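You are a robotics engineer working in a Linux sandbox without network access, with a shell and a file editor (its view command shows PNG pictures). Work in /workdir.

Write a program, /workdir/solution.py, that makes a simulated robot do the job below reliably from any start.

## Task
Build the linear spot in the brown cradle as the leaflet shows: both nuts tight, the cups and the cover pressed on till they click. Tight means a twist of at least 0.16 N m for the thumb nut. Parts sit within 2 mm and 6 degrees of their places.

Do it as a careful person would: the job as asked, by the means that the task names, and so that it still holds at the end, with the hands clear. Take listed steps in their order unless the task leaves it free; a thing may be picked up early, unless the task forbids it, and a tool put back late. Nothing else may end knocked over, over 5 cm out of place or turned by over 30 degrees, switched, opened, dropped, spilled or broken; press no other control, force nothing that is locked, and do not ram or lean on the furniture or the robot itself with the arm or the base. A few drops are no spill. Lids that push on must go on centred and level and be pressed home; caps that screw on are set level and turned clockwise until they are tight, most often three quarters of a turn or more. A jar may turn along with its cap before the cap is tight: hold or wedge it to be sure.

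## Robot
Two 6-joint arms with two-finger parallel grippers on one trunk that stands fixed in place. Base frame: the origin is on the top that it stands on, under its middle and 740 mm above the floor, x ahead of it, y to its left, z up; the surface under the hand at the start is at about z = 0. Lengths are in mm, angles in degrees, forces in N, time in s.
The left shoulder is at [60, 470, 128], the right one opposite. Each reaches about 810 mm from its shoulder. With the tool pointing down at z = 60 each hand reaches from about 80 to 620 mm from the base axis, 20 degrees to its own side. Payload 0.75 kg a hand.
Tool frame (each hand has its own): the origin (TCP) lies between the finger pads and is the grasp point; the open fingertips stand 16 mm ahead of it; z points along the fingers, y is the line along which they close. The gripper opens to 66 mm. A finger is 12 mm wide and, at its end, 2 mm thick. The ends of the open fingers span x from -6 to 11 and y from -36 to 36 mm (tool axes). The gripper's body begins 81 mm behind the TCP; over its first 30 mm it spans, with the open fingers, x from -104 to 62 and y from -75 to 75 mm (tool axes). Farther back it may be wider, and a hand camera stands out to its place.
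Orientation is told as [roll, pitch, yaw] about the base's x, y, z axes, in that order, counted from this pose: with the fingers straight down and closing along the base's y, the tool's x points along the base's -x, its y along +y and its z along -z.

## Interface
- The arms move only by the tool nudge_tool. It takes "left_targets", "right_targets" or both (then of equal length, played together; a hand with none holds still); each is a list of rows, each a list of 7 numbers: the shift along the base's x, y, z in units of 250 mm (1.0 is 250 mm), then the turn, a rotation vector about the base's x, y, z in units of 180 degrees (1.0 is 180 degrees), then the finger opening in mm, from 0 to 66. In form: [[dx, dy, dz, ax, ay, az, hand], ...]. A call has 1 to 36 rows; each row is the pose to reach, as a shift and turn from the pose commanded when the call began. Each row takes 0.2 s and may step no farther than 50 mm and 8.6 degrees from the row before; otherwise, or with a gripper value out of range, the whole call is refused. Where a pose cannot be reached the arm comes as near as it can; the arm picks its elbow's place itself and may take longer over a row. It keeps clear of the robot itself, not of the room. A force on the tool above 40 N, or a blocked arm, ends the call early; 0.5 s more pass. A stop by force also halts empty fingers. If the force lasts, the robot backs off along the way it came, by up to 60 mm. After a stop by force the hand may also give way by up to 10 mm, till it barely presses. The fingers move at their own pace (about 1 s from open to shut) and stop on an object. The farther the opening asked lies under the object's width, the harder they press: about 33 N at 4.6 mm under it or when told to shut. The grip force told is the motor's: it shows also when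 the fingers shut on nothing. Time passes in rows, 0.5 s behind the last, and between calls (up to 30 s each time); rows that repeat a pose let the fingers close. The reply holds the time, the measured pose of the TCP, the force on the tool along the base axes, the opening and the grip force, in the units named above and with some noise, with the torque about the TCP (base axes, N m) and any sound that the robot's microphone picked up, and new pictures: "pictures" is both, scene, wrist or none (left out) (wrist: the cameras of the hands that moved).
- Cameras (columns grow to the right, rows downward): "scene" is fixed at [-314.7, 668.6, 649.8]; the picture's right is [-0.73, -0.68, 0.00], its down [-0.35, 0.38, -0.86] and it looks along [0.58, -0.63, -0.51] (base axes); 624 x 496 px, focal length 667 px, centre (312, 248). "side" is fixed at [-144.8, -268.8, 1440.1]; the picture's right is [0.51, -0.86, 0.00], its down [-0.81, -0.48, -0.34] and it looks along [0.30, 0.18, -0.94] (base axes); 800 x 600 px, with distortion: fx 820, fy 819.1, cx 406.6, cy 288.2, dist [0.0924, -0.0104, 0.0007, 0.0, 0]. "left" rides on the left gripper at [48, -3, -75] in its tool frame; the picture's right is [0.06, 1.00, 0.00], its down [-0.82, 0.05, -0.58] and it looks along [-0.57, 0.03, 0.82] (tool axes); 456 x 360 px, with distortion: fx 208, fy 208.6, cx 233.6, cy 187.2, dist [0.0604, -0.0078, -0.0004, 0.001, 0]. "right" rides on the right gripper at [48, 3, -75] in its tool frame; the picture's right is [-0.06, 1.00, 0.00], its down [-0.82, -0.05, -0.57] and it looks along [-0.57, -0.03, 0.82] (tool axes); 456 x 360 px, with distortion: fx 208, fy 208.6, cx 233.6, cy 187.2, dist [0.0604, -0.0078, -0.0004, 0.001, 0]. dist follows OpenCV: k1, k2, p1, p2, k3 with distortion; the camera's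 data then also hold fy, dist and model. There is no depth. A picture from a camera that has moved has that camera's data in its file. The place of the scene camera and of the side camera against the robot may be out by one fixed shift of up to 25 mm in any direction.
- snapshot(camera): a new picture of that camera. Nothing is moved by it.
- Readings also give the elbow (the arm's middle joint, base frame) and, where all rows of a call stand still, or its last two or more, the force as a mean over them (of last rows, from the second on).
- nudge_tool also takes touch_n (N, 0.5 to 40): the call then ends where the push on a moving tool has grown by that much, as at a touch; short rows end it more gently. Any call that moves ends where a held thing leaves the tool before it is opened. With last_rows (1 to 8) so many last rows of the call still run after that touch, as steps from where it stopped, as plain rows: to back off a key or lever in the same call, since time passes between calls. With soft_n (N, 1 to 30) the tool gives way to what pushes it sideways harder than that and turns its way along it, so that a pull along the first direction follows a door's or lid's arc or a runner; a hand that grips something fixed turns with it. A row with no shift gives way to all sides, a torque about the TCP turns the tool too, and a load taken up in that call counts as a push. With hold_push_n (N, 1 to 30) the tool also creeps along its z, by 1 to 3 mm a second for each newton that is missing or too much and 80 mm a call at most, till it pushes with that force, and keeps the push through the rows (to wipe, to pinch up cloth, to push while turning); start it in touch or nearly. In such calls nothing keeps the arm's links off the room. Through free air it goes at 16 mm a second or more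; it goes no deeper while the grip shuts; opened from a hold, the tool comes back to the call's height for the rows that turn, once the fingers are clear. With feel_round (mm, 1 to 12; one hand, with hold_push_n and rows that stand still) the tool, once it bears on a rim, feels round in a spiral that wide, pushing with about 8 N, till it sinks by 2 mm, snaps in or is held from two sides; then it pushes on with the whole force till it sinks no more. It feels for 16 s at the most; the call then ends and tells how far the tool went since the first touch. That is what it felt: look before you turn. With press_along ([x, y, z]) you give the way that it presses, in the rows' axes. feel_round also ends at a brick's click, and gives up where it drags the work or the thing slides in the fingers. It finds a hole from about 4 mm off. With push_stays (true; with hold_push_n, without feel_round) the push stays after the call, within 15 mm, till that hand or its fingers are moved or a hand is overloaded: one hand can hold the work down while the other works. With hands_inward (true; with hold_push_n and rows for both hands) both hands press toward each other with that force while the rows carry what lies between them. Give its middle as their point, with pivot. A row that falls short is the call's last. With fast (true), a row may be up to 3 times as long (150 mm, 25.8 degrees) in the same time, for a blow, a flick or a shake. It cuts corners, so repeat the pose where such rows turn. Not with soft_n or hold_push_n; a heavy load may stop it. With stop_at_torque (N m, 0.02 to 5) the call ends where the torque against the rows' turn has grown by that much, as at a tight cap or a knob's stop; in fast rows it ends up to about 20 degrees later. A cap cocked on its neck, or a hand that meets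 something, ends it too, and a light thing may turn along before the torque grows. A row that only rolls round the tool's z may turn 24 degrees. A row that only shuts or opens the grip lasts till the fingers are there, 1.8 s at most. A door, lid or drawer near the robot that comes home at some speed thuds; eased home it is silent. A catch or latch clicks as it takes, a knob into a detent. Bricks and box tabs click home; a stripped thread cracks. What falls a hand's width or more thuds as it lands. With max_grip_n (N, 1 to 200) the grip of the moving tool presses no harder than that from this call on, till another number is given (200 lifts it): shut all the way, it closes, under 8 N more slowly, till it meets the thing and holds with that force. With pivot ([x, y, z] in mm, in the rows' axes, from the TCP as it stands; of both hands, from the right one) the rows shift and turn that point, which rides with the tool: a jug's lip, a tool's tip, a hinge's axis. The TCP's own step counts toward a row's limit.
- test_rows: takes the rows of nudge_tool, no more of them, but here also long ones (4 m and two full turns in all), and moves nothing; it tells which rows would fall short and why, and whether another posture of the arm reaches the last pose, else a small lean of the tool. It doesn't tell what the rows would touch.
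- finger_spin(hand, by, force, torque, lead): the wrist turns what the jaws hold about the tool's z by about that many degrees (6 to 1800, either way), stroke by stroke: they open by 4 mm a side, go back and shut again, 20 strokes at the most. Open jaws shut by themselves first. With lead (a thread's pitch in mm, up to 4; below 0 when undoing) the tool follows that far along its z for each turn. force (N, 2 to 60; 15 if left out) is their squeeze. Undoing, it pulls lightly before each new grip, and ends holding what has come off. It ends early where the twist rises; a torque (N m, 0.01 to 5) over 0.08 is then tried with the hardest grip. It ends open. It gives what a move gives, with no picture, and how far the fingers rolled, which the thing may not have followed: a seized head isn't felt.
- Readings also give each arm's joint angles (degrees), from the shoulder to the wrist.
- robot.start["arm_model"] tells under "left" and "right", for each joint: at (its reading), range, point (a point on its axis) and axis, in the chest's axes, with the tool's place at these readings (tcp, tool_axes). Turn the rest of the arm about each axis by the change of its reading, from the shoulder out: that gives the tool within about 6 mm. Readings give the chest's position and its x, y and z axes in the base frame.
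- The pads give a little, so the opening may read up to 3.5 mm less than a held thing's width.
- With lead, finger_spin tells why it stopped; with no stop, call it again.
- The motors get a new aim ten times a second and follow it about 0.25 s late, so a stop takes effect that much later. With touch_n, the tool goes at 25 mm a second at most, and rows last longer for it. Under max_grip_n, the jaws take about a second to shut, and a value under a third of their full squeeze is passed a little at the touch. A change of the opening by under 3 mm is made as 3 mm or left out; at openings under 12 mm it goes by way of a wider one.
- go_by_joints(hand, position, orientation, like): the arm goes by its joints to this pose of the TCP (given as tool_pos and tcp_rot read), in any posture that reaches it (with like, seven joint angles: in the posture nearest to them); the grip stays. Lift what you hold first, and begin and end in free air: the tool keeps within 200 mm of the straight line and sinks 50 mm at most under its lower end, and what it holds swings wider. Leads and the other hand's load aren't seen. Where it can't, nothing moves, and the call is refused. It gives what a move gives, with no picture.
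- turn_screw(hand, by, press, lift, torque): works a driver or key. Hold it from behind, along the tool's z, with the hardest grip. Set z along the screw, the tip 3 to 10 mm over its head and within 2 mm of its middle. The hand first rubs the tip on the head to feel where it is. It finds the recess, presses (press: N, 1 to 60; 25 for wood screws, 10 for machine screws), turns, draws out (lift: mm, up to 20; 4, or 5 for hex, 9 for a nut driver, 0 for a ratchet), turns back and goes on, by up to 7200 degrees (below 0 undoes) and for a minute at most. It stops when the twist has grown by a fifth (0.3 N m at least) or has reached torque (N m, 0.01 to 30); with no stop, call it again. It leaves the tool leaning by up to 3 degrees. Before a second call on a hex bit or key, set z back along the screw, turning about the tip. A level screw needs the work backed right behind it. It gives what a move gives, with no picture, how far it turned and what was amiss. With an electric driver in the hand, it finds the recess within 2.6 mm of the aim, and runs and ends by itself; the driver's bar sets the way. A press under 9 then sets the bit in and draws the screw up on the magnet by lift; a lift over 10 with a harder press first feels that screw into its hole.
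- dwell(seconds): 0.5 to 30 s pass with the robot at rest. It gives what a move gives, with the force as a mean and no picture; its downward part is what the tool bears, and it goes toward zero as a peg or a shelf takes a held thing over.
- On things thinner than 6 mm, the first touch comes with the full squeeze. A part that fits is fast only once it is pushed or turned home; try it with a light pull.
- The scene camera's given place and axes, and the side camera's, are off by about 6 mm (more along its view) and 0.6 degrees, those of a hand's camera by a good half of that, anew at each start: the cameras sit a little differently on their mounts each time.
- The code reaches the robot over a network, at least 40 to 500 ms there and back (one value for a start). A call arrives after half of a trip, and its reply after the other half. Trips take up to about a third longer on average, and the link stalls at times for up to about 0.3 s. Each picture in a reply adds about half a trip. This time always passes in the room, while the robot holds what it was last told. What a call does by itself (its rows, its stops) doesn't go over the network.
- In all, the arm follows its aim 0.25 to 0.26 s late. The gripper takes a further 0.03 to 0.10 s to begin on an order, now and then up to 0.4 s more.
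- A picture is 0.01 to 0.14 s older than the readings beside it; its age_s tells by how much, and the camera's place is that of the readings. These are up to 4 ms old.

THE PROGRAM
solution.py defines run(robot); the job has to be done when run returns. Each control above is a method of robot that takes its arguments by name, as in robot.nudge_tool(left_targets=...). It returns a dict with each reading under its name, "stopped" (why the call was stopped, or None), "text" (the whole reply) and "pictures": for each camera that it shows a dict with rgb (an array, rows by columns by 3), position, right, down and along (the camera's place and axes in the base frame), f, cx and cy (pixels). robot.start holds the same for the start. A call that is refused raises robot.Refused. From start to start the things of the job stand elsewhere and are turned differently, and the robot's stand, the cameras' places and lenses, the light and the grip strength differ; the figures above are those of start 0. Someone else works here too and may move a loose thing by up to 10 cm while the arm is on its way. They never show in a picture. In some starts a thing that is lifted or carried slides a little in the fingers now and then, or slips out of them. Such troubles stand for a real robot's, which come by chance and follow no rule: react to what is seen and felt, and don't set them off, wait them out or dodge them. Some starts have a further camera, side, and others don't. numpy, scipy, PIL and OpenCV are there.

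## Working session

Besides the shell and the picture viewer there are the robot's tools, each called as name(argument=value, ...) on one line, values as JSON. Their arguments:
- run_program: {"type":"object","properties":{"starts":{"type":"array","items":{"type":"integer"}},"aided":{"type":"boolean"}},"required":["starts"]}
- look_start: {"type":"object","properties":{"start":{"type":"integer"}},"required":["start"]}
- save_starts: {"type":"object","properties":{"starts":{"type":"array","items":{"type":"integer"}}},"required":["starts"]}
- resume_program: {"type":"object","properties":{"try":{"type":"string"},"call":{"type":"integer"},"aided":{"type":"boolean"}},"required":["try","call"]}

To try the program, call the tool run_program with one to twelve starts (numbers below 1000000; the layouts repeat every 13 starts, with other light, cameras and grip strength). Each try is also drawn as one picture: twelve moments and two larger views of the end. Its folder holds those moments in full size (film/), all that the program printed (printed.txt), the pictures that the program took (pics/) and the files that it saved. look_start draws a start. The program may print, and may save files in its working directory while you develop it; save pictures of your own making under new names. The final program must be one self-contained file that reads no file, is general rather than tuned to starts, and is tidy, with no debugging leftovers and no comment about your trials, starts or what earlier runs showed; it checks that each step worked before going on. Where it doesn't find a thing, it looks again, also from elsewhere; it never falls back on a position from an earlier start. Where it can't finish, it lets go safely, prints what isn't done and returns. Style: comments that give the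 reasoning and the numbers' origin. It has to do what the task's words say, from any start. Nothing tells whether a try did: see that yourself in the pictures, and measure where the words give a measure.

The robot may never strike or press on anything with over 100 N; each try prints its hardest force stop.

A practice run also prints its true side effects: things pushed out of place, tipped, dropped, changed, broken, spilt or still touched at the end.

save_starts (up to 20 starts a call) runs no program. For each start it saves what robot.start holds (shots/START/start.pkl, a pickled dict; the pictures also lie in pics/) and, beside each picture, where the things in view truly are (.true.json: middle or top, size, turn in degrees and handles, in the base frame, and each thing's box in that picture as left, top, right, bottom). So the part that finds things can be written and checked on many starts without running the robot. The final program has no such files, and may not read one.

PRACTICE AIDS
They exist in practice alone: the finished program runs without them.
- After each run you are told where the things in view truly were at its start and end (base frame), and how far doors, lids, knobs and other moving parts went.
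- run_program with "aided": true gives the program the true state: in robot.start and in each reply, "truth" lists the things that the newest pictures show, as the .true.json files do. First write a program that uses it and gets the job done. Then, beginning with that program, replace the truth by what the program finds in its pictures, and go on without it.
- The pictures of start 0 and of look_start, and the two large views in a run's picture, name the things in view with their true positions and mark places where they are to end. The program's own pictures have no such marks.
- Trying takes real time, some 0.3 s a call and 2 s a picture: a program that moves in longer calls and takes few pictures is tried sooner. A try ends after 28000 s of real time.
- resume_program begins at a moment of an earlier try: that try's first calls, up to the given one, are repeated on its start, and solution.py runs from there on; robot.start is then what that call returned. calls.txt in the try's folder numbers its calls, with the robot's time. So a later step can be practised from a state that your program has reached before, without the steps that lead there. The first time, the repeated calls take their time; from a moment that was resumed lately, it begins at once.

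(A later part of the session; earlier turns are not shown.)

```bash
cd /workdir/dev; cat src/f_motion.py
```

```text
# --------------------------------------------------------------------------------------
# Moving an arm. All poses are true ones; they are turned into commands at the last moment.
# --------------------------------------------------------------------------------------
REACH = 588.0           # shoulder to wrist; the straight arm is 606 long
JOINT_LOW = np.array([-170, -100, 8, -170, 12, -170]) * DEG
JOINT_HIGH = np.array([170, 68, 170, 170, 122, 170]) * DEG
# Wrist, ends of the rail, camera housing (tool axes), and how near test_rows lets each come to the base's axis.
KEEP_OFF = np.array([(0, 0, -HAND, 148), (0, 52, -98, 142), (0, -52, -98, 142), (-78, 0, -108, 120)])
STIFFNESS = np.array([43, 250, 227, 37, 45, 20]) * 1000.0     # N mm for a radian of lead
WEIGHTS = (5.8, 3.3, 4.4)       # N that the motors leave uncarried at elbow, wrist and hand
BAND = np.array([0.25, 0.40, 0.28, 0.14, 0.11, 0.29]) * DEG
BAND_PER_SAG = np.array([0, 0.3, 0.2, 0, 0, 0])
MOST_LEAD = np.array([9, 9, 9, 0.8, 0.8, 1.5]) * DEG       # at the wrist, about 3 N sideways
APPROACH = 30.0         # the straight way down to a grasp, clear of a small part
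SWAY = 1.7              # mm at the hand; just enough to break the wrist loose


def hand_pose(position, heading, tilt=0.0, roll=0.0):
    """Fingers down, the camera looking toward `heading`, the fingertips leaning that way by `tilt`."""
    return shift(np.array(position, float)) @ turn('z', heading) @ turn('y', -tilt) @ turn('x', roll) @ FINGERS_DOWN


def span(kind, hold):
    """A part's size between the pads, given its pose in the tool."""
    length, width, height = SIZES[kind]
    return (length + COIL * (kind == 'clip'), width, height)[np.abs(hold[1, :3]).argmax()]


class Trouble(Exception):
    """A step did not work as planned."""


class Link:
    """The robot and its newest reply, which holds the readings of both arms."""

    def __init__(self, robot):
        self.robot, self.reply = robot, robot.start
        self.snaps = 0

    def call(self, name, **arguments):
        try:
            self.reply = getattr(self.robot, name)(**arguments)
        except self.robot.Refused as refusal:
            raise Trouble(str(refusal))
        self.snaps += 'snap' in (self.reply.get('heard') or '')
        return self.reply


class Arm(Kinematics):
    """Each joint is a spring between command and link, with dry friction. So a command is the
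    wanted angle, plus the spring's stretch under gravity and any wanted push, plus the friction's
    dead band in the way of travel."""

    def __init__(self, link, side):
        super().__init__(side, link.reply)
        self.link = link
        self.aim = self.read_pose(link.reply)           # the commanded pose, in the readings' terms
        self.lost = True                                # is that pose only an estimate?
        self.opening = 66.0
        self.held = self.hold = None                    # the part in the fingers, and its pose in the tool
        self.load = 0.0                                 # N, the weight of what the hand holds

    @property
    def angles(self):
        return self.read_angles(self.link.reply)

    @property
    def commanded(self):
        return self.angles_for(self.aim, False)

    @property
    def tool(self):
        return self.chain(self.angles)[-1]

    @property
    def width(self):
        return self.link.reply[self.side + '_grip_width']

    def holds(self):
        """The pads give, so the opening reads about 1 mm under the part's width."""
        return abs(self.width - span(self.held.kind, self.hold) + 1.0) < 5

    def held_balls(self):
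        return moved(self.hold, outline_balls(self.held.kind))

    def stretch(self, angles, force, point=(0, 0, 0)):
        """How far the commands must lead for the hand to exert a force at a point (tool axes)."""
        frames = self.chain(angles)
        return force @ self.motions(frames, carry(frames[-1], point))[:3] / STIFFNESS

    def sag(self, angles):
        frames = self.chain(angles)
        places = (frames[2][:3, 3], frames[4][:3, 3], carry(frames[5], (-10, 0, -120)), frames[5][:3, 3])
        torque = sum(weight * self.motions(frames, place)[2] * (np.arange(6) < joints)
                     for weight, place, joints in zip((*WEIGHTS, self.load), places, (2, 4, 6, 6)))
        return torque / STIFFNESS

    def rest(self, angles):
        """The command under which the arm stays where it is."""
        return angles + self.sag(angles)

    def band(self, angles):
        return BAND + BAND_PER_SAG * np.abs(self.sag(angles))

    def strain(self, tool, spare=0.0):
        """0 for an easy posture, more toward a straight arm or a joint's end, infinite beyond."""
        points = carry(tool, KEEP_OFF[:, :3]) - self.shoulder
        length = np.linalg.norm(points[0])
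        if length > REACH - spare or (np.hypot(*points.T[:2]) < KEEP_OFF[:, 3] + spare).any():
            return math.inf
        angles = self.angles_for(tool)
        room = np.minimum(angles - JOINT_LOW, JOINT_HIGH - angles) / DEG
        if room.min() < spare:
            return math.inf
        return (max(0.0, length - 540) / 25) ** 2 + (np.maximum(0, 1 - room / (15, 15, 15, 120, 12, 90)) ** 2).sum() * 3

    def raised(self, tool, height):
        """The pose lifted to at least that height, and drawn in as far as the reach demands."""
        tool = shift(0, 0, max(0.0, height - tool[2, 3])) @ tool
        wrist = carry(tool, (0, 0, -HAND)) - self.shoulder
        excess = math.hypot(*wrist[:2]) - math.sqrt((REACH - 1) ** 2 - wrist[2] ** 2)
        return shift(-unit(wrist * (1, 1, 0)) * max(0.0, excess)) @ tool

    def polar(self, tool):
        """Azimuth, radius and height about the shoulder, lean, and roll. Blending these keeps a
        path within reach and the wrist's roll off its end stops."""
        x, y = tool[:2, 3] - self.shoulder[:2]
        azimuth = math.atan2(y, x)
        local = FINGERS_DOWN @ turn('z', -azimuth) @ tool
        lean = unit(np.cross(UP, local[:3, 2])) * math.acos(min(1.0, local[2, 2]))
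        roll = yaw_of(inverse(from_twist(np.r_[0, 0, 0, lean])) @ local)
        return np.r_[azimuth, math.hypot(x, y), tool[2, 3], lean[:2], roll]

    def from_polar(self, polar):
        azimuth, radius, height, lean_x, lean_y, roll = polar
        return (lying(*self.shoulder[:2], azimuth, height) @ shift(radius) @ FINGERS_DOWN
                @ from_twist([0, 0, 0, lean_x, lean_y, 0]) @ turn('z', roll))

    def path(self, goal, start=None, step=28.0):
        """Poses for the rows to a goal, starting and ending gently."""
        a, b = self.polar(self.tool if start is None else start), self.polar(goal)
        change = b - a
        length = math.hypot(change[0] * max(a[1], b[1]), change[1], change[2])
        swing = abs(change[5] - change[0]) + math.hypot(*change[3:5]) * 1.5
        count = max(1, math.ceil(max(length / step, swing / (6 * DEG))))
        part = np.arange(1, count + 1) / count
        return [self.from_polar(a + change * t) for t in part - 0.25 * np.sin(2 * math.pi * part) / (2 * math.pi)]

    def command(self, commands, opening=None, **options):
        """One call, with a row for each set of joint commands."""
        self.opening = self.opening if opening is None else float(np.clip(opening, 0, 66))
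        aims = [self.chain(angles, False)[-1] for angles in commands] or [self.aim]
        rows = [[*difference(aim, self.aim) / np.repeat((250, math.pi), 3), self.opening] for aim in aims]
        options.setdefault('pictures', 'none')
        reply = self.link.call('nudge_tool', **{self.side + '_targets': np.array(rows).tolist()}, **options)
        self.aim = aims[-1]
        short = [name for name in reply if 'out of reach' in name]
        if reply['stopped'] or short:
            # A stop makes the measured pose the commanded one, under which the arm would sink.
            self.lost = True
            if reply['stopped']:
                self.aim = self.read_pose(reply)
            raise Trouble(reply['stopped'] or short[0])
        return reply

    def reset(self, tool):
        """Rows are relative, and the command is not told. Only this move sets it outright."""
        aim = self.chain(self.rest(self.angles_for(tool)), False)[-1]
        orientation = Rotation.from_matrix((aim @ FINGERS_DOWN)[:3, :3]).as_euler('xyz', degrees=True)
        self.link.call('go_by_joints', hand=self.side, position=aim[:3, 3].tolist(), orientation=orientation.tolist())
        self.aim, self.lost = aim, False

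    def follow(self, poses, opening=None, **options):
        """The arm trails by 0.25 s, so the last pose is held for two more rows. Then the lead is
        taken back, or the joints would creep on by it."""
        before, lead, commands = self.angles, np.zeros(6), []
        for pose in poses:
            angles = self.angles_for(pose)
            lead = np.clip(lead + 5 * (angles - before), -self.band(angles), self.band(angles))
            commands.append(self.rest(angles) + lead)
            before = angles
        commands += [commands[-1]] * 2 + [self.rest(before)]
        while len(commands) > 36:
            self.command(commands[:30], opening)
            commands = commands[30:]
        return self.command(commands, opening, **options)

    def go(self, goal, opening=None, step=28.0, **options):
        if math.dist(carry(goal, (0, 0, -HAND)), self.shoulder) > REACH + 12:
            raise Trouble('the %s arm does not reach that far' % self.side)
        return self.follow(self.path(goal, step=step), opening, **options)

    def look(self):
        """A row that stands still brings the joint readings with the picture; a snapshot does not."""
        return HandPicture(self, self.command([], pictures='wrist'))

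    def grip(self, opening, **options):
        self.command([], opening, **options)
        return self.width

    def ease(self, commands, sway=0.0):
        """Blends into new commands. The wrist's joints stick, then jump by 1 to 2 mm at the hand;
        swayed in a shrinking spiral of so many mm they come to rest within 0.5 mm instead."""
        start = self.commanded
        count = max(4 if sway else 2, 1 + int(np.abs(commands - start).sum() / (3 * DEG)))
        rows = [start + (commands - start) * min(1, k / count) for k in range(1, max(count, 12 * bool(sway)) + 2)]
        for k, row in enumerate(rows[:12]):
            phase = (k + 0.5) * math.pi / 2
            row[3:] += np.array([math.sin(phase), math.cos(phase), math.cos(phase)]) * sway / HAND * (1 - k / 12)
        return self.command(rows)

    def relax(self, push=0.0):
        """Takes all lead off the joints, but for a downward push of so many N."""
        self.ease(self.rest(self.angles) + self.stretch(self.angles, -push * UP))

    def offset(self, goal, point):
        """What a point of the hand (tool axes) lacks to its goal once the shoulder has swung it to
        the goal's height (x, y and turn about z), and the wrist's turns that would make it up."""
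        frames = self.chain(self.angles)
        here = frames[-1] @ shift(np.array(point, float))
        slopes = self.motions(frames, here[:3, 3])
        level = (np.eye(6) - np.outer(slopes[:, 1], np.eye(6)[2]) / slopes[2, 1])[[0, 1, 5]]
        gap = level @ difference(goal @ shift(np.array(point, float)), here)
        return gap, np.r_[0, 0, 0, np.linalg.solve(level @ slopes[:, 3:], gap)]

    def steered(self, goal, point):
        """The commands with the wrist's moved on toward the goal's line. The three big joints are
        too coarse for this, and are left as they stick."""
        rest = self.rest(self.angles)
        return rest + np.clip(self.commanded + 0.65 * self.offset(goal, point)[1] - rest, -MOST_LEAD, MOST_LEAD)

    def settle(self, goal, point, within=0.5, twist=1.0 * DEG):
        """Lines a point of the hand up over its goal. Gives the mm by which it is still off."""
        for attempt in range(8):
            gap = self.offset(goal, point)[0]
            if np.hypot(*gap[:2]) < within and abs(gap[2]) < twist:
                break
            if np.hypot(*gap[:2]) > 3.0 and attempt < 2:
                self.go(shift(0, 0, max(6.0, self.tool[2, 3] - goal[2, 3])) @ goal, step=4)
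            else:
                self.ease(self.steered(goal, point), SWAY)
        return np.hypot(*self.offset(goal, point)[0][:2])

    def lower(self, goal, point, height=0.0, force=4.0, sway=SWAY):
        """Lets a point of the hand down by the shoulder to so many mm over its goal, or till it is
        held up with about that force. Above the goal the wrist keeps it in line; below, guides do.
        Gives the height reached."""
        before = math.inf
        for _ in range(20):
            angles = self.angles
            frames = self.chain(angles)
            here = carry(frames[-1], point)
            over, lever = here[2] - carry(goal, point)[2], -self.motions(frames, here)[2, 1]
            rest, band = self.rest(angles)[1], self.band(angles)[1]
            lead, most = self.commanded[1] - rest, band + force * lever / STIFFNESS[1]
            if over < height + 0.6 or (lead > most - 0.05 * DEG and before - over < 0.3):
                break
            commands = self.steered(goal, point) if over > 0 else self.commanded
            lead = max(lead, 0.2 * band) + (0.6 + 0.6 * (over - height)) / lever
            commands[1], before = rest + min(lead, most), over
            self.ease(commands, sway)
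        # With its lead left on, the shoulder would creep on by 0.3 mm a second.
        self.ease(self.commanded - np.eye(6)[1] * lead)
        return carry(self.tool, point)[2] - carry(goal, point)[2]

    def roll(self, angle, step, **options):
        """Turns the last joint alone to an angle, by so much a row. Gives the torque against it."""
        start = self.commanded
        count = max(1, math.ceil(abs(angle - start[5]) / step))
        rows = [start + np.eye(6)[5] * (angle - start[5]) * k / count for k in range(1, count + 1)]
        return self.command(rows + rows[-1:] * 2, **options)[self.side + '_wrist_torque'][2]

    def push(self, point):
        """Loads the joints' springs just as a downward force at the point needs, so the hand does
        not lean sideways on the work, by 3 N more each time till something snaps. The friction
        takes about 4 N of it, and 40 N stop the robot."""
        angles, start, snaps = self.angles, carry(self.tool, point), self.link.snaps
        rest, lead, before = self.rest(angles), self.stretch(angles, -UP, point), 0
        for force in range(12, 43, 3):
            ramp = np.linspace(before, force, 2 + (force - before) // 2)[1:]
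            self.command([rest + lead * part for part in (*ramp, force)])
            before = force
            note('  pushed', force, carry(self.tool, point) - start, self.width, self.link.reply[self.side + '_wrist_force'])
            if self.link.snaps > snaps or np.linalg.norm(carry(self.tool, point) - start) > 9:
                break
        self.command([rest + lead * part for part in np.linspace(before, 0, 7)[1:]])

    def rise(self, height=APPROACH):
        """Straight up and out of the work, where a lost command can be set anew."""
        self.go(self.raised(self.tool, self.tool[2, 3] + height), step=8)
        if self.lost:
            self.reset(self.tool)
```

```bash
cd /workdir/dev; cat src/h_plan.py
```

```text
# --------------------------------------------------------------------------------------
# Planning: what stands in the way, and how to reach, see and carry things past it.
# --------------------------------------------------------------------------------------
TIP = np.array([2.5, 0.0, 17.0])        # the middle of the fingers' ends, in the tool's axes
# The mast, and each arm's foot plate and column, as the pictures show them.
COLUMN = Shape().post(60, 0, 100, 0, 22).post(60, 0, 80, 0, 200)
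ROBOT = (Shape().post(0, 0, 52, 0, 45).post(0, 0, 36, 0, 100).post(-16, 0, 40, 0, 900)
         .join(COLUMN, shift(0, 470)).join(COLUMN, shift(0, -470)))
# The height of the fingertips over a part's underside. They stay above what it is set on.
GRIP_HEIGHTS = {'sink': 14, 'bar': 0.8, 'strip': 0.0, 'carrier': 2, 'nut': 2.5,
                'lens': 7.8, 'cup': 7, 'clip': 5, 'cover': 20}
GAPS = (9.0, 6.0, 3.5)                  # between an open finger and the part; the wider the safer


def outline_balls(kind):
    """Points on a part's hull, for its way past other things."""
    length, width, height = SIZES[kind]
    ends = {'sink': (-135, 135), 'clip': (-6.4, 33)}.get(kind, (-length / 2, length / 2))
    along = np.linspace(*ends, 2 + int(length / 25))
    return np.array([(x, y, z, 0) for x in along for y in (-width / 2, width / 2) for z in (0, height)])


def turns_of(kind):
    """The turns that leave a part as it is."""
    step = 15 if kind in ROUND else 360 if kind == 'clip' else 180
    return np.array([turn('z', angle * DEG) for angle in range(0, 360, step)])


def alike(tool, other):
    """Compared at a point high up and off the axis, two tool poses agree in place, lean and roll."""
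    return math.dist(carry(tool, (20, 0, -100)), carry(other, (20, 0, -100))) < 12


def grasps_of(thing, to_fit):
    """Tool poses in the part's frame, each with a cost. The pads stay upright; the tool leans only
    along them. Its tip's edge is level at 5 degrees. A nut to be fitted has to be on the roll axis.
    As a last resort a clip is fetched by its back and its coil; at its place there is no room for that."""
    kind, height = thing.kind, GRIP_HEIGHTS[thing.kind]
    if kind == 'nut' and to_fit:
        return [(0.0, hand_pose((0, 0, height + TIP[2]), 0.0))]
    if kind in ('bar', 'strip') and thing.pose[2, 3] > 5:
        height = -2.0
    # Cost, place along the part, height and heading. Off its middle, a heavy part turns between the pads.
    spots = [(0, 0, height, 0)]
    if is_long(kind):
        spots += [((x / (12 if kind in ('sink', 'bar') else 20)) ** 2, x, height, 0) for x in (-15, 15, -30, 30)]
    if kind == 'clip':
        spots += [(0, 0, height, 180)] + ([] if to_fit else [(5, COIL / 2, 3, 90), (5, COIL / 2, 3, 270)])
    return [(cost + abs(tilt - 5) / 12,
             hand_pose((x, 0, z + 0.07 * abs(tilt - 5)), heading * DEG, tilt * DEG) @ shift(-TIP))
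            for tilt in (-19, -11, -3, 5, 13, 21, 29) for cost, x, z, heading in spots]


# One arm's way to take a part from one pose to another without letting go. `gap` is the room
# between each open finger and the part.
Transfer = collections.namedtuple('Transfer', 'cost arm grasp source goal gap')


class Room:
    def __init__(self, arms):
        self.arms = arms
        self.fixed, self.built, self.loose = [], [], []
        self.set_on = []                # parts at their places that are not yet fast or checked
        self.failed = []                # tool poses at which a part could not be taken

    def things(self, without=None):
        return [thing for thing in self.fixed + self.built + self.set_on + self.loose if thing is not without]

    def solids(self, without=None):
        shape = gather(self.things(without)).join(ROBOT, weight=0)
        for cradle in self.fixed[:1]:
            shape.join(Shape().solid(-145, 145, -40, 50, 0, PLATE_TOP), cradle.pose, 0)
        return shape

    @staticmethod
    def clearance(solids, poses, balls, others=None):
        """For each tool pose, the least gap from its balls to the solids and to the other balls."""
        poses = np.array(poses)
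        centres = np.einsum('nij,mj->nmi', poses[:, :3, :3], balls[:, :3]) + poses[:, None, :3, 3]
        gaps = solids.distance(centres)
        for *centre, radius in () if others is None else others:
            gaps = np.minimum(gaps, np.linalg.norm(centres - centre, axis=2) - radius - 15)
        return (gaps - balls[:, 3]).min(1)

    @staticmethod
    def balls_of(arm):
        frames = arm.chain(arm.angles)
        balls = hand_balls(arm.opening) if arm.held is None else np.vstack([hand_balls(arm.width), arm.held_balls()])
        return np.vstack([moved(frames[-1], balls), arm_balls(frames)[3:]])

    def best_poses(self, arm, thing, grasps, poses, gaps, rise):
        """For each grasp, the cheapest of some poses of the part: cost, pose, finger gap."""
        solids = self.solids(thing)
        options = list(itertools.product(range(len(grasps)), poses))
        strains = [max(arm.strain(shift(0, 0, z) @ at @ grasps[index][1], 2) for z in (0, rise))
                   for index, at in options]
        options = [(strain, *option) for strain, option in zip(strains, options) if strain < math.inf]
        best = [(math.inf, None, 0)] * len(grasps)
        for gap in gaps if options else ():
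            tools = [at @ grasps[index][1] for _, index, at in options]
            balls = hand_balls(SIZES[thing.kind][1] + 2 * gap)
            fingers = self.clearance(solids, tools, balls[balls[:, 3] == 0])
            body = self.clearance(solids, tools, balls[balls[:, 3] > 0])
            for (strain, index, at), tool, finger, bulk in zip(options, tools, fingers, body):
                cost = strain + (gaps[0] - gap) / 3 + max(0, 7 - finger) ** 2 / 10 + max(0, 25 - bulk) ** 2 / 50
                cost += 2 * sum(alike(tool, other) for other in self.failed)
                if finger > -1.0 and bulk > 6 and cost < best[index][0]:
                    best[index] = (cost, at, gap)
        return best

    def transfers(self, things, goals, rise, to_fit=True):
        """The cheapest direct transfer, or None, for each part (rows) and goal (columns)."""
        table, turns = [[None] * len(goals) for _ in things], turns_of(things[0].kind)
        for arm in self.arms:
            grasps = grasps_of(things[0], to_fit)
            places = [self.best_poses(arm, things[0], grasps, goal @ turns, (3.0,), rise) for goal in goals]
            for row, thing in zip(table, things):
                picks = self.best_poses(arm, thing, grasps, thing.pose @ turns, GAPS, APPROACH)
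                for column, place in enumerate(places):
                    for (extra, grasp), (pick_cost, source, gap), (cost, goal, _) in zip(grasps, picks, place):
                        cost = extra + pick_cost + 1.5 * cost
                        if cost < (row[column].cost if row[column] else math.inf):
                            row[column] = Transfer(cost, arm, grasp, source, goal, gap)
        return table

    def free_spots(self, thing, near=None):
        """Poses on the table with room round the part, at the eight places, 40 mm or more apart,
        that both arms reach best, or that lie nearest to a point."""
        points = [arm.shoulder for arm in self.arms] if near is None else [near]
        yaws = (0,) if thing.kind in ROUND else range(0, 360, 45)
        spots = [lying(x, y, yaw * DEG) for x in range(100, 480, 15) for y in range(-450, 451, 15) for yaw in yaws]
        gaps = self.clearance(self.solids(thing), spots, outline_balls(thing.kind))
        costs = [max(math.dist(spot[:2, 3], point[:2]) for point in points) + 6 * max(0, 35 - gap)
                 for spot, gap in zip(spots, gaps)]
        spots, places = [spots[index] for index in np.argsort(costs) if gaps[index] > 15], []
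        for spot in spots:
            if len(places) < 8 and all(math.dist(spot[:2, 3], place) > 40 for place in places):
                places.append(tuple(spot[:2, 3]))
        if not places:
            raise Trouble('no free place for the ' + thing.kind)
        return [spot for spot in spots if tuple(spot[:2, 3]) in places]

    def detour(self, thing, goal, rise):
        """A transfer to a place on the table from which a direct one is possible. Its cost is that of both."""
        spots = self.free_spots(thing)
        there = self.transfers([thing], spots, APPROACH, False)[0]
        onward = [row[0] for row in self.transfers([Thing(thing.kind, spot) for spot in spots], [goal], rise)]
        both = [first._replace(cost=first.cost + second.cost)
                for first, second in zip(there, onward) if first and second]
        return min(both, key=lambda transfer: transfer.cost, default=None)

    def righting(self, thing):
        """A transfer that turns a fallen part so far that it drops onto its next face. A round one
        turns by 80 degrees about the pads' axis, a long one by 58 with the hand leaning sideways:
        farther, the gripper's body would touch the table."""
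        kind, (_, width, height) = thing.kind, SIZES[thing.kind]
        start = 180 if thing.pose[2, 2] < -0.7 else 90
        lie, leaning = rolled(kind, start), rolled(kind, start - (80 if kind in ROUND else 58))
        if kind in ROUND:
            tools = [hand_pose(carry(lie, (0, 0, 0.6 * height)), heading * DEG, tilt * DEG) @ shift(UP * 2 - TIP)
                     for heading, tilt in ((90, 48), (-90, -32))]
        else:
            tools = [hand_pose((0, 0, width - 10), heading * DEG, 5 * DEG) @ shift(-TIP) for heading in (0, 180)]
        grasps = [(0.0, inverse(lie) @ tool) for tool in tools]
        sources = thing.pose @ turns_of(kind) if start == 180 else [thing.pose]
        spots = self.free_spots(thing, thing.pose[:3, 3]) + self.free_spots(thing)
        goals = [spot @ spin @ leaning for spot in spots for spin in turns_of(kind)]
        options = [Transfer(pick_cost + cost, arm, grasp, source, goal, gap) for arm in self.arms
                   for (_, grasp), (pick_cost, source, gap), (cost, goal, _)
                   in zip(grasps, self.best_poses(arm, thing, grasps, sources, GAPS, APPROACH),
                          self.best_poses(arm, thing, grasps, goals, (3.0,), APPROACH))]
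        best = min(options, key=lambda transfer: transfer.cost)
        return best if best.cost < math.inf else None

    def route(self, arm, goal, opening):
        """Poses from where the hand is to a goal: up, across and down. The way is as low as the
        things allow, so that what slips out does not fall far, but it clears a loose part that
        was moved unseen."""
        balls = hand_balls(max(opening, arm.width))
        if arm.held is not None:
            balls = np.vstack([hand_balls(arm.width), arm.held_balls()])
        solids, others, start = self.solids(arm.held), self.balls_of(arm.other), arm.tool
        ends = self.clearance(solids, [start, goal], balls, others)
        depth = start[2, 3] - moved(start, balls)[:, 2].min()
        best = (-math.inf, None)
        for height in (45, 70, 95, 125, 160, 200):
            up, over = arm.raised(start, height + depth), arm.raised(goal, height + depth)
            middle = (arm.polar(up) + arm.polar(over)) / 2
            for radius in (None, 400, 300):
                bend = [] if radius is None else [arm.from_polar(np.r_[middle[0], radius, middle[2:]])]
                stops = [up, *bend, over]
                across = [pose for a, b in zip(stops, stops[1:]) for pose in arm.path(b, a, 12)]
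                legs = (arm.path(up, start, 12), across, arm.path(goal, over, 12))
                if any(arm.strain(pose, -3) == math.inf for leg in legs for pose in leg[::2]):
                    continue
                needed = (min(10, ends[0] - 2), min(10, ends.max()), min(10, ends[1] - 2))
                margin = min(self.clearance(solids, leg, balls, others).min() - need for leg, need in zip(legs, needed))
                if margin > best[0]:
                    stops = [start, *stops, goal]
                    best = (margin, [pose for a, b in zip(stops, stops[1:]) if np.abs(a - b).max() > 0.01
                                     for pose in arm.path(b, a)])
                if margin >= 0:
                    return best[1]
        if best[0] < -6:
            raise Trouble('no free way for the %s arm' % arm.side)
        return best[1]

    def viewpoint(self, arm, target, ways, distance, others=None, seed=0):
        """A tool pose from which the camera sees a point, clear of its own fingers and the other
        hand, as nearly as can be from one of the given directions and at the given distance."""
        others = self.balls_of(arm.other) if others is None else others
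        random, options = np.random.default_rng(seed), []
        for _ in range(2500):
            way = unit(ways[random.integers(len(ways))])
            toward = unit(way + random.normal(0, 0.25, 3))
            away = distance * random.uniform(0.9, 1.5)
            tilt, swing = random.uniform(-15, 45) * DEG, random.uniform(-math.pi, math.pi)
            tool = hand_pose((0, 0, 0), swing, tilt)
            camera = tool @ arm.camera_on_tool()
            x, y, z = -toward @ camera[:3, :3]
            # The part of the picture above the fingers, with a margin for the target's size.
            if z > 0 and abs(x / z) < 0.6 and -0.6 < y / z < -0.28:
                tool[:3, 3] = target + toward * away - camera[:3, 3]
                sight = target + toward * np.linspace(25, away, 12)[:, None]
                hidden = (np.linalg.norm(sight[:, None] - others[:, :3], axis=2) < others[:, 3] + 6).any()
                cost = arm.strain(tool, 3) / 3 + 12 * (1 - way @ toward) + 4 * (away / distance - 1) + abs(x / z)
                if tool[2, 3] > 62 and cost < math.inf and not hidden:
                    options.append((cost, tool))
        options.sort(key=lambda option: option[0])
        gaps = self.clearance(self.solids(), [tool for _, tool in options], hand_balls(66), others) if options else ()
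        return next((tool for (_, tool), gap in zip(options, gaps) if gap > 14), None)
```

```bash
cd /workdir/dev; sed -n 1,340p src/i_job.py
```

```text
# --------------------------------------------------------------------------------------
# The job.
# --------------------------------------------------------------------------------------
# In the leaflet's order. `places` run along the cradle. The rest are heights of the underside: when
# seated; at the gates, where the part meets something that it has to pass; and where it is let go.
Step = collections.namedtuple('Step', 'places seat gates let_go')
STEPS = {'sink': Step((0,), 10.0, (18.0,), 8.5), 'bar': Step((0,), 40.0, (64.0,), 39.0),
         'strip': Step((0,), 44.0, (64.0,), 43.0), 'carrier': Step((0,), 45.6, (64.0,), 44.6),
         'nut': Step(STUDS, 53.6, (64.0,), 56.6), 'lens': Step(CELLS, 47.6, (53.6,), 48.6),
         'cup': Step(CELLS, 53.6, (62.6,), 62.8), 'clip': Step(TABS, 25.0, (39.5,), 25.0),
         'cover': Step((0,), 36.3, (68.0, 54.0, 40.0), 36.0)}
PRESSED = ('cup', 'cover')           # they stand 1.5 mm proud till they snap
LOADS = {'sink': 3.0, 'bar': 2.0, 'carrier': 0.4, 'cover': 0.6}         # N, from the arm's sag
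HOVER = 6.0
TIGHT = 0.16 + 0.065                # N m: the task's figure, and the wrist's friction as a free nut shows it
# Radius about the shoulder, tilt and azimuths whose pictures cover an arm's half of the table.
SURVEY = ((175, -22, (20, -20, -60, -100)), (260, 0, (-85, -35, 15)),
          (390, 0, (5, -35, -75)), (470, 15, (-65, -35, -5)))
SWINGS = (0, 12, -12)                                       # degrees by which a repeated sweep is turned
CAMERA_DOUBT = spread(0.4, 0.12)                            # what calibration leaves
STACK_DOUBT = spread((0.8, 0.8, 0.05), (0.02, 0.02, 0.3))   # the play in the cradle


def note(*words):
    print(*words)


def gap_of(a, b):
    twist = to_twist(inverse(b) @ a)
    return np.r_[twist[:3], twist[3:] / DEG]


def levelled(pose, height):
    return lying(*pose[:2, 3], yaw_of(pose), height)


def at_rest(pose):
    """A shadow can make a flat part seem 3 degrees askew, which would keep one finger off the table.
    What seems nearly level is level; a part that lies half on the rails slopes by 3.5 degrees or more."""
    if abs(pose[2, 0]) > 1.5 * DEG or pose[2, 2] < math.cos(5 * DEG):
        return pose
    return levelled(pose, pose[2, 3] * (pose[2, 3] > 3))


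class Job:
    def __init__(self, robot):
        self.link = Link(robot)
        self.arms = [Arm(self.link, side) for side in ('left', 'right')]
        self.arms[0].other, self.arms[1].other = self.arms[::-1]
        self.room = Room(self.arms)
        self.source = None              # where the part in hand was taken from
        self.first_hold = None          # and how it lay in the fingers then
        self.last_seen = {}             # kind: where a part went missing
        self.searches = 0

    @property
    def cradle(self):
        return self.room.fixed[0].pose

    # ---- Moving about ----
    @staticmethod
    def parking(arm):
        return arm.from_polar([0, 250, 190, 0, 0, 0])

    def travel(self, arm, goal, opening=None):
        if arm.lost:
            arm.rise()
        arm.follow(self.room.route(arm, goal, opening or arm.opening), opening)

    def park(self, arm):
        if np.linalg.norm(arm.tool[:3, 3] - self.parking(arm)[:3, 3]) > 20:
            self.travel(arm, self.parking(arm))

    # ---- Looking ----
    def sweep(self, arm, swing):
        """At 200 mm the hand passes over everything, the leaflet included."""
        pictures = []
        for radius, tilt, azimuths in SURVEY:
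            for azimuth in (np.array(azimuths) + swing) * DEG * arm.sign:
                place = arm.shoulder[:2] + radius * np.array([math.cos(azimuth), math.sin(azimuth)])
                self.travel(arm, hand_pose((*place, 200), azimuth, tilt * DEG), 66)
                pictures.append(arm.look())
        self.park(arm)
        return pictures

    def study_cradle(self, arm, seed):
        """Pictures of the cradle with the wrist bent many ways, which tells its joints' errors apart."""
        random, poses, solids = np.random.default_rng(seed), [], self.room.solids()
        for _ in range(3000):
            tool = hand_pose((0, 0, 0), -arm.sign * random.uniform(-50, 170) * DEG,
                             random.uniform(-10, 35) * DEG, random.uniform(-20, 20) * DEG)
            target = carry(self.cradle, (arm.sign * np.sign(self.cradle[1, 0]) * random.uniform(0, 100), 15, PLATE_TOP))
            tool[:3, 3] = target - carry(tool @ arm.mount, unit((0, -0.35, 1)) * random.uniform(160, 240))
            # Uncalibrated, the hand may be 25 mm off, and the tallest part has 54.
            if (len(poses) < 10 and tool[2, 3] > 95 and arm.strain(tool, 6) < math.inf
                    and self.room.clearance(solids, [tool], hand_balls(66))[0] > 50):
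                poses.append(tool)
        pictures = []
        for tool in sorted(poses, key=lambda pose: arm.polar(pose)[5]):
            self.travel(arm, tool)
            pictures.append(arm.look())
        self.park(arm)
        return pictures

    def without_leaflet(self, pictures):
        """Its white and its drawings would pass for parts."""
        board = [(0, y, z) for y in np.linspace(-211, 211, 30) for z in np.linspace(0, 298, 20)]
        for picture in pictures:
            picture.mask(carry(inverse(picture.pose) @ self.room.fixed[1].pose, board), 3)
        return pictures

    def take_stock(self, pictures, missing=None):
        """The distinct kinds go first and rule out their places for the others."""
        top, self.room.loose = TopView(self.without_leaflet(pictures)), []
        for kind in ('strip', 'bar', 'cover', 'carrier', 'sink', 'nut', 'clip', 'cup', 'lens'):
            if self.goals(kind):
                self.room.loose += top.parts(kind, len(self.goals(kind)), self.room.solids(), kind == missing)
        note('stock', [(thing.kind, round(thing.score, 2), *map(round, thing.pose[:3, 3])) for thing in self.room.loose], len(self.room.loose))

    def find_cradle(self):
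        """Finds it and calibrates both arms on it, if need be anew from other places. Gives the
        pictures. A sound calibration finds nine in ten of its edges."""
        for attempt, swing in enumerate(SWINGS):
            pictures = []
            for arm in self.arms:
                arm.errors[:] = 0
                own = self.sweep(arm, swing)
                arm.table_colour = np.median([np.median(picture.rgb[picture.clear], 0) for picture in own], 0)
                pictures += own
            top = TopView(pictures)
            for pose in top.cradles():
                self.room.fixed = [Thing('cradle', pose), Thing('leaflet', top.leaflet())]
                for index, arm in enumerate(self.arms):
                    pictures += self.study_cradle(arm, 2 * attempt + index)
                if calibrate(self.arms, pictures, self.room.fixed[0]) > 0.8:
                    return pictures
        self.room.fixed = []
        raise Trouble('the cradle is not to be seen')

    def survey(self):
        for arm in self.arms:
            arm.reset(self.parking(arm))
        pictures = self.find_cradle()
        cradle, leaflet = self.room.fixed
        leaflet.pose = Fit(views_of(pictures, leaflet.pose, 20), leaflet.shape, TopView(pictures).leaflet(),
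                           spread(5, 2), (7, 4, 2)).pose
        rails = Thing('rails', cradle.pose)
        self.room.fixed.append(rails)
        self.take_stock(pictures)
        # The parts that lie flat on the table spread the calibration over all of it.
        sightings = [(picture, cradle, cradle.shape) for picture in pictures]
        for thing in self.room.loose:
            if thing.kind not in ('bar', 'strip', 'sink') and abs(thing.pose[2, 3]) < 6:
                thing.pose = levelled(thing.pose, 0.0)
                sightings += [(picture, thing, thing.shape) for picture, _ in views_of(pictures, thing.pose)]
        adjust(self.arms, sightings, (4, 2.5, 1.5, 1.5))
        note('calibration', cradle.pose[:2, 3], yaw_of(cradle.pose) / DEG)
        rails.pose = cradle.pose
        for thing in self.room.loose:
            thing.pose = Fit(views_of(pictures, thing.pose), thing.shape, thing.pose, spread(2, 1), (3, 1.5, 1.5)).pose

    def lose(self, thing):
        self.room.loose.remove(thing)
        self.last_seen[thing.kind] = thing.pose[:3, 3] * (1, 1, 0)

    def look_round(self, place, distance, slant):
        """Pictures of a place from three sides, by the nearer arm."""
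        arm, pictures = min(self.arms, key=lambda arm: np.linalg.norm(arm.shoulder - place)), []
        self.park(arm.other)
        inward = lying(0, 0, math.atan2(*(arm.shoulder - place)[1::-1]))
        for way in ((slant, -slant, 1), (0.6 * slant, 0, 1), (slant, slant, 1)):
            tool = self.room.viewpoint(arm, place, [carry(inward, way)], distance, seed=self.searches)
            if tool is not None:
                self.travel(arm, tool, 66)
                pictures.append(arm.look())
        return self.without_leaflet(pictures)

    def examine(self, thing):
        """Which way up a round part lies shows only from near by, and with its height taken as known."""
        x, y, z = carry(thing.pose, (0, 0, SIZES[thing.kind][2] / 2))
        place = shift(x, y, PLATE_TOP * (z > 15.5))
        pictures = self.look_round(place[:3, 3] + 7 * UP, 140, 0.6)
        seen = likeliest(pictures, thing.kind, place @ lies_of(thing.kind), spread((2, 2, 0.4), (1, 1, 10)),
                         self.room.solids(thing))
        note('  examined', self.link.robot.n, round(seen.score, 2), seen.pose[:3, 3], 'axis', seen.pose[:3, 2], 'was', thing.pose[:3, 2])
        if seen.score > 0.62:
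            thing.pose = seen.pose

    def search(self, kind):
        """Looks for a part round where it went missing; else over the whole table."""
        self.searches += 1
        found = []
        if kind in self.last_seen:
            place = self.last_seen.pop(kind)
            top = TopView(self.look_round(place, 240, 0.5), place[:2] - 190, place[:2] + 190)
            found = top.parts(kind, 1, self.room.solids(), True)
            note('  found', self.link.robot.n, [(round(thing.score, 2), thing.pose[:3, 3], thing.pose[:3, 2]) for thing in found], 'near', place)
            self.room.loose += found
        if not found:
            for arm in self.arms:
                self.park(arm)
            self.take_stock([picture for arm in self.arms for picture in self.sweep(arm, SWINGS[self.searches % 3])], kind)
            found = [thing for thing in self.room.loose if thing.kind == kind]
        if not found:
            raise Trouble('no %s is to be seen' % kind)
        for thing in found if kind in ROUND else ():
            self.examine(thing)

    def aligned(self, views, things, near, doubt):
        """The rigid motion that brings some things to where the views show them."""
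        frame = shift(near)
        shape = Shape().join(gather(things, 1.0), inverse(frame))
        cover = gather([thing for thing in self.room.things() if thing not in things])
        fit = Fit(views, shape, frame, doubt, (1.5 + 3 * doubt[0, 0] ** 0.5, 1.5, 1.5), cover)
        note('    aligned', [thing.kind for thing in things][:1], gap_of(fit.pose, frame), round(fit.score, 2), round(fit.count))
        return fit.pose @ inverse(frame)

    def steadied(self, picture, near, on_stack=True):
        """A view whose camera pose is corrected by where it shows the cradle and what is built on it."""
        camera = picture.pose
        for things, doubt in ((self.room.fixed[:1], CAMERA_DOUBT), (self.room.built * on_stack, STACK_DOUBT)):
            if things:
                camera = inverse(self.aligned([(picture, camera)], things, near, doubt)) @ camera
        return picture, camera

    def follow_stack(self, pictures, near):
        """The assembly can slide in the cradle, and the carrier on the studs."""
        views = [self.steadied(picture, near, False) for picture in pictures]
        upper = [thing for thing in self.room.built if thing.kind in ('carrier', 'lens', 'cup')]
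        for things, doubt in ((self.room.built, 2 * STACK_DOUBT), (upper, STACK_DOUBT / 4)):
            if things:
                motion = self.aligned(views, things, near, doubt)
                for thing in things:
                    thing.pose = levelled(motion @ thing.pose, thing.pose[2, 3])

    # ---- Taking ----
    def take(self, thing, transfer):
        arm, width = transfer.arm, span(thing.kind, inverse(transfer.grasp))
        thing.pose = at_rest(transfer.source)
        self.park(arm.other)
        self.travel(arm, shift(0, 0, APPROACH) @ thing.pose @ transfer.grasp, min(66, width + 30))
        self.refit(thing, arm.look(), spread((1.5, 1.5, 0.5), (0.5, 0.5, 2)))
        arm.grip(width + 2 * transfer.gap)
        arm.go(shift(0, 0, 6) @ thing.pose @ transfer.grasp, step=10)
        self.refit(thing, arm.look(), spread((0.7, 0.7, 0.4), (0.4, 0.4, 1)))
        tool = thing.pose @ transfer.grasp
        arm.settle(tool, TIP, 1.0, 2 * DEG)
        # The fingertips ride over the thinnest parts unless they are pressed onto the table.
        on_table = thing.kind in ('bar', 'strip') and thing.pose[2, 3] < 5
        short = arm.lower(tool, TIP, -1.5 * on_table, 2.0)
        arm.relax(9.0 * on_table)
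        note('  at grasp', gap_of(arm.tool, tool))
        if short > 4 or abs(arm.grip(0) - width + 1.0) > 3.2:
            self.lose(thing)
            raise Trouble('the fingers did not close on the ' + thing.kind)
        if on_table:
            arm.relax()
        arm.held, arm.hold, arm.load = thing, inverse(arm.tool) @ thing.pose, LOADS.get(thing.kind, 0.1)
        self.source = thing.pose
        self.in_hand(arm, spread((0.5, 2, 0.5), (1, 0.5, 2)), lifted=False)
        self.first_hold = arm.hold
        arm.rise()
        self.in_hand(arm, spread(0.7, 1))

    def refit(self, thing, picture, doubt):
        along = turn('z', yaw_of(thing.pose))
        guesses = [shift(carry(along, (x, y, 0))) @ thing.pose for x in (0, -4, 4) for y in (0, -4, 4)]
        fit = best_fit([(picture, picture.pose)], thing.shape, guesses, within(thing.pose, doubt),
                       gather(self.room.things(thing)))
        note('  refit', thing.kind, gap_of(fit.pose, thing.pose), round(fit.score, 2), round(fit.count))
        if fit.score < 0.48:
            self.lose(thing)
            raise Trouble('the %s is not where it was' % thing.kind)
        thing.pose = fit.pose

    def in_hand(self, arm, doubt, lifted=True):
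        """Finds the part in the fingers. Once lifted it can slide along the pads, and a long one
        can turn between them."""
        picture = arm.look()
        pitches = (0, -4, 4, -9, 9, -15, 15) if is_long(arm.held.kind) else (0,)
        slips = sorted(itertools.product((0, -5, 5), (0, 4, 8), pitches), key=np.linalg.norm) if lifted else [(0, 0, 0)]
        guesses = [shift(x, 0, z + 12) @ turn('y', pitch * DEG) @ shift(0, 0, -12) @ arm.hold for x, z, pitch in slips]
        fit = best_fit([(picture, arm.camera_on_tool())], arm.held.shape, guesses, within(arm.hold, doubt),
                       good=0.7, lead=0.15)
        note('  in hand', gap_of(fit.pose, arm.hold), round(fit.score, 2), round(fit.count), arm.width)
        if fit.score < 0.4 or not arm.holds():
            raise Trouble('the %s has slipped' % arm.held.kind)
        arm.hold, arm.held.pose = fit.pose, picture.tool @ fit.pose

    # ---- Setting on ----
    def watch(self, arm, goal, height):
        """The own camera sees little beside a long part, and judges its pitch poorly. So the other
        one comes to where it sees the part's end from the side and from above."""
        watcher, across = arm.other, self.cradle[:3, 1]
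        end = 95 * is_long(arm.held.kind) * np.sign(goal[1, 0]) * watcher.sign
        target = carry(levelled(goal, height), (end, 0, SIZES[arm.held.kind][2] / 2))
        others = np.vstack([self.room.balls_of(arm) + (0, 0, z, 0) for z in (goal[2, 3] - height, 0, APPROACH)])
        tool = self.room.viewpoint(watcher, target, (across + UP, -across + UP), 135, others)
        if tool is None:
            return [arm]
        self.travel(watcher, tool, 66)
        return [watcher, arm]

    def measure(self, arm, goal, doubt, lookers):
        """Finds the held part against the assembly, and so how the hand in effect holds it."""
        thing, pictures = arm.held, [looker.look() for looker in lookers]
        thing.pose = pictures[-1].tool @ arm.hold
        views = [self.steadied(picture, goal[:3, 3]) for picture in pictures]
        guesses = [thing.pose @ shift(x) for x in ((0, -4, 4, -8, 8) if is_long(thing.kind) else (0,))]
        guesses.append(pictures[-1].tool @ self.first_hold)
        fit = best_fit(views, thing.shape, guesses, doubt, gather(self.room.things(thing)))
        note('  measured', gap_of(fit.pose, thing.pose), round(fit.score, 2), 'off', gap_of(fit.pose, goal))
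        if fit.score < 0.55:
            return self.in_hand(arm, spread(1, 1.5))
        thing.pose, arm.hold = fit.pose, inverse(pictures[-1].tool) @ fit.pose

    def line_up(self, arm, gate, lookers):
        """Leaves the part hovering so that the shoulder lowers it straight through a gate, and
        tells whether it is within the 2 mm that the tapers take up."""
        twist = (0.25 if is_long(arm.held.kind) else 1.5) * DEG
        arm.go(shift(0, 0, HOVER) @ gate @ inverse(arm.hold), step=6)
        for doubt, within in ((spread((2.5, 1, 1), 1), 0.9), (spread(0.4, 0.4), 0.45)):
            self.measure(arm, gate, doubt, lookers)
            off = arm.settle(gate @ inverse(arm.hold), arm.hold[:3, 3], within, twist)
            note('  settled', self.link.robot.n, arm.offset(gate @ inverse(arm.hold), arm.hold[:3, 3])[0] / (1, 1, DEG))
        return off < 2.0

    def lower_part(self, arm, place, height, force=4.0, sway=SWAY):
        """Lowers the held part toward a height, steering it down to a place. Gives the height reached."""
        reached = arm.lower(place @ inverse(arm.hold), arm.hold[:3, 3], height - place[2, 3], force, sway)
        note('  lowered to', height, self.link.robot.n, gap_of(arm.tool @ arm.hold, place), self.link.reply[arm.side + '_wrist_force'])
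        return reached + place[2, 3]

    def thread(self, arm, goal, lookers):
        """Takes the held part through its gates and down. Tells whether it got there."""
        step = STEPS[arm.held.kind]
        for height in step.gates:
            gate, below = levelled(goal, height), max(height - 5, step.let_go)
```

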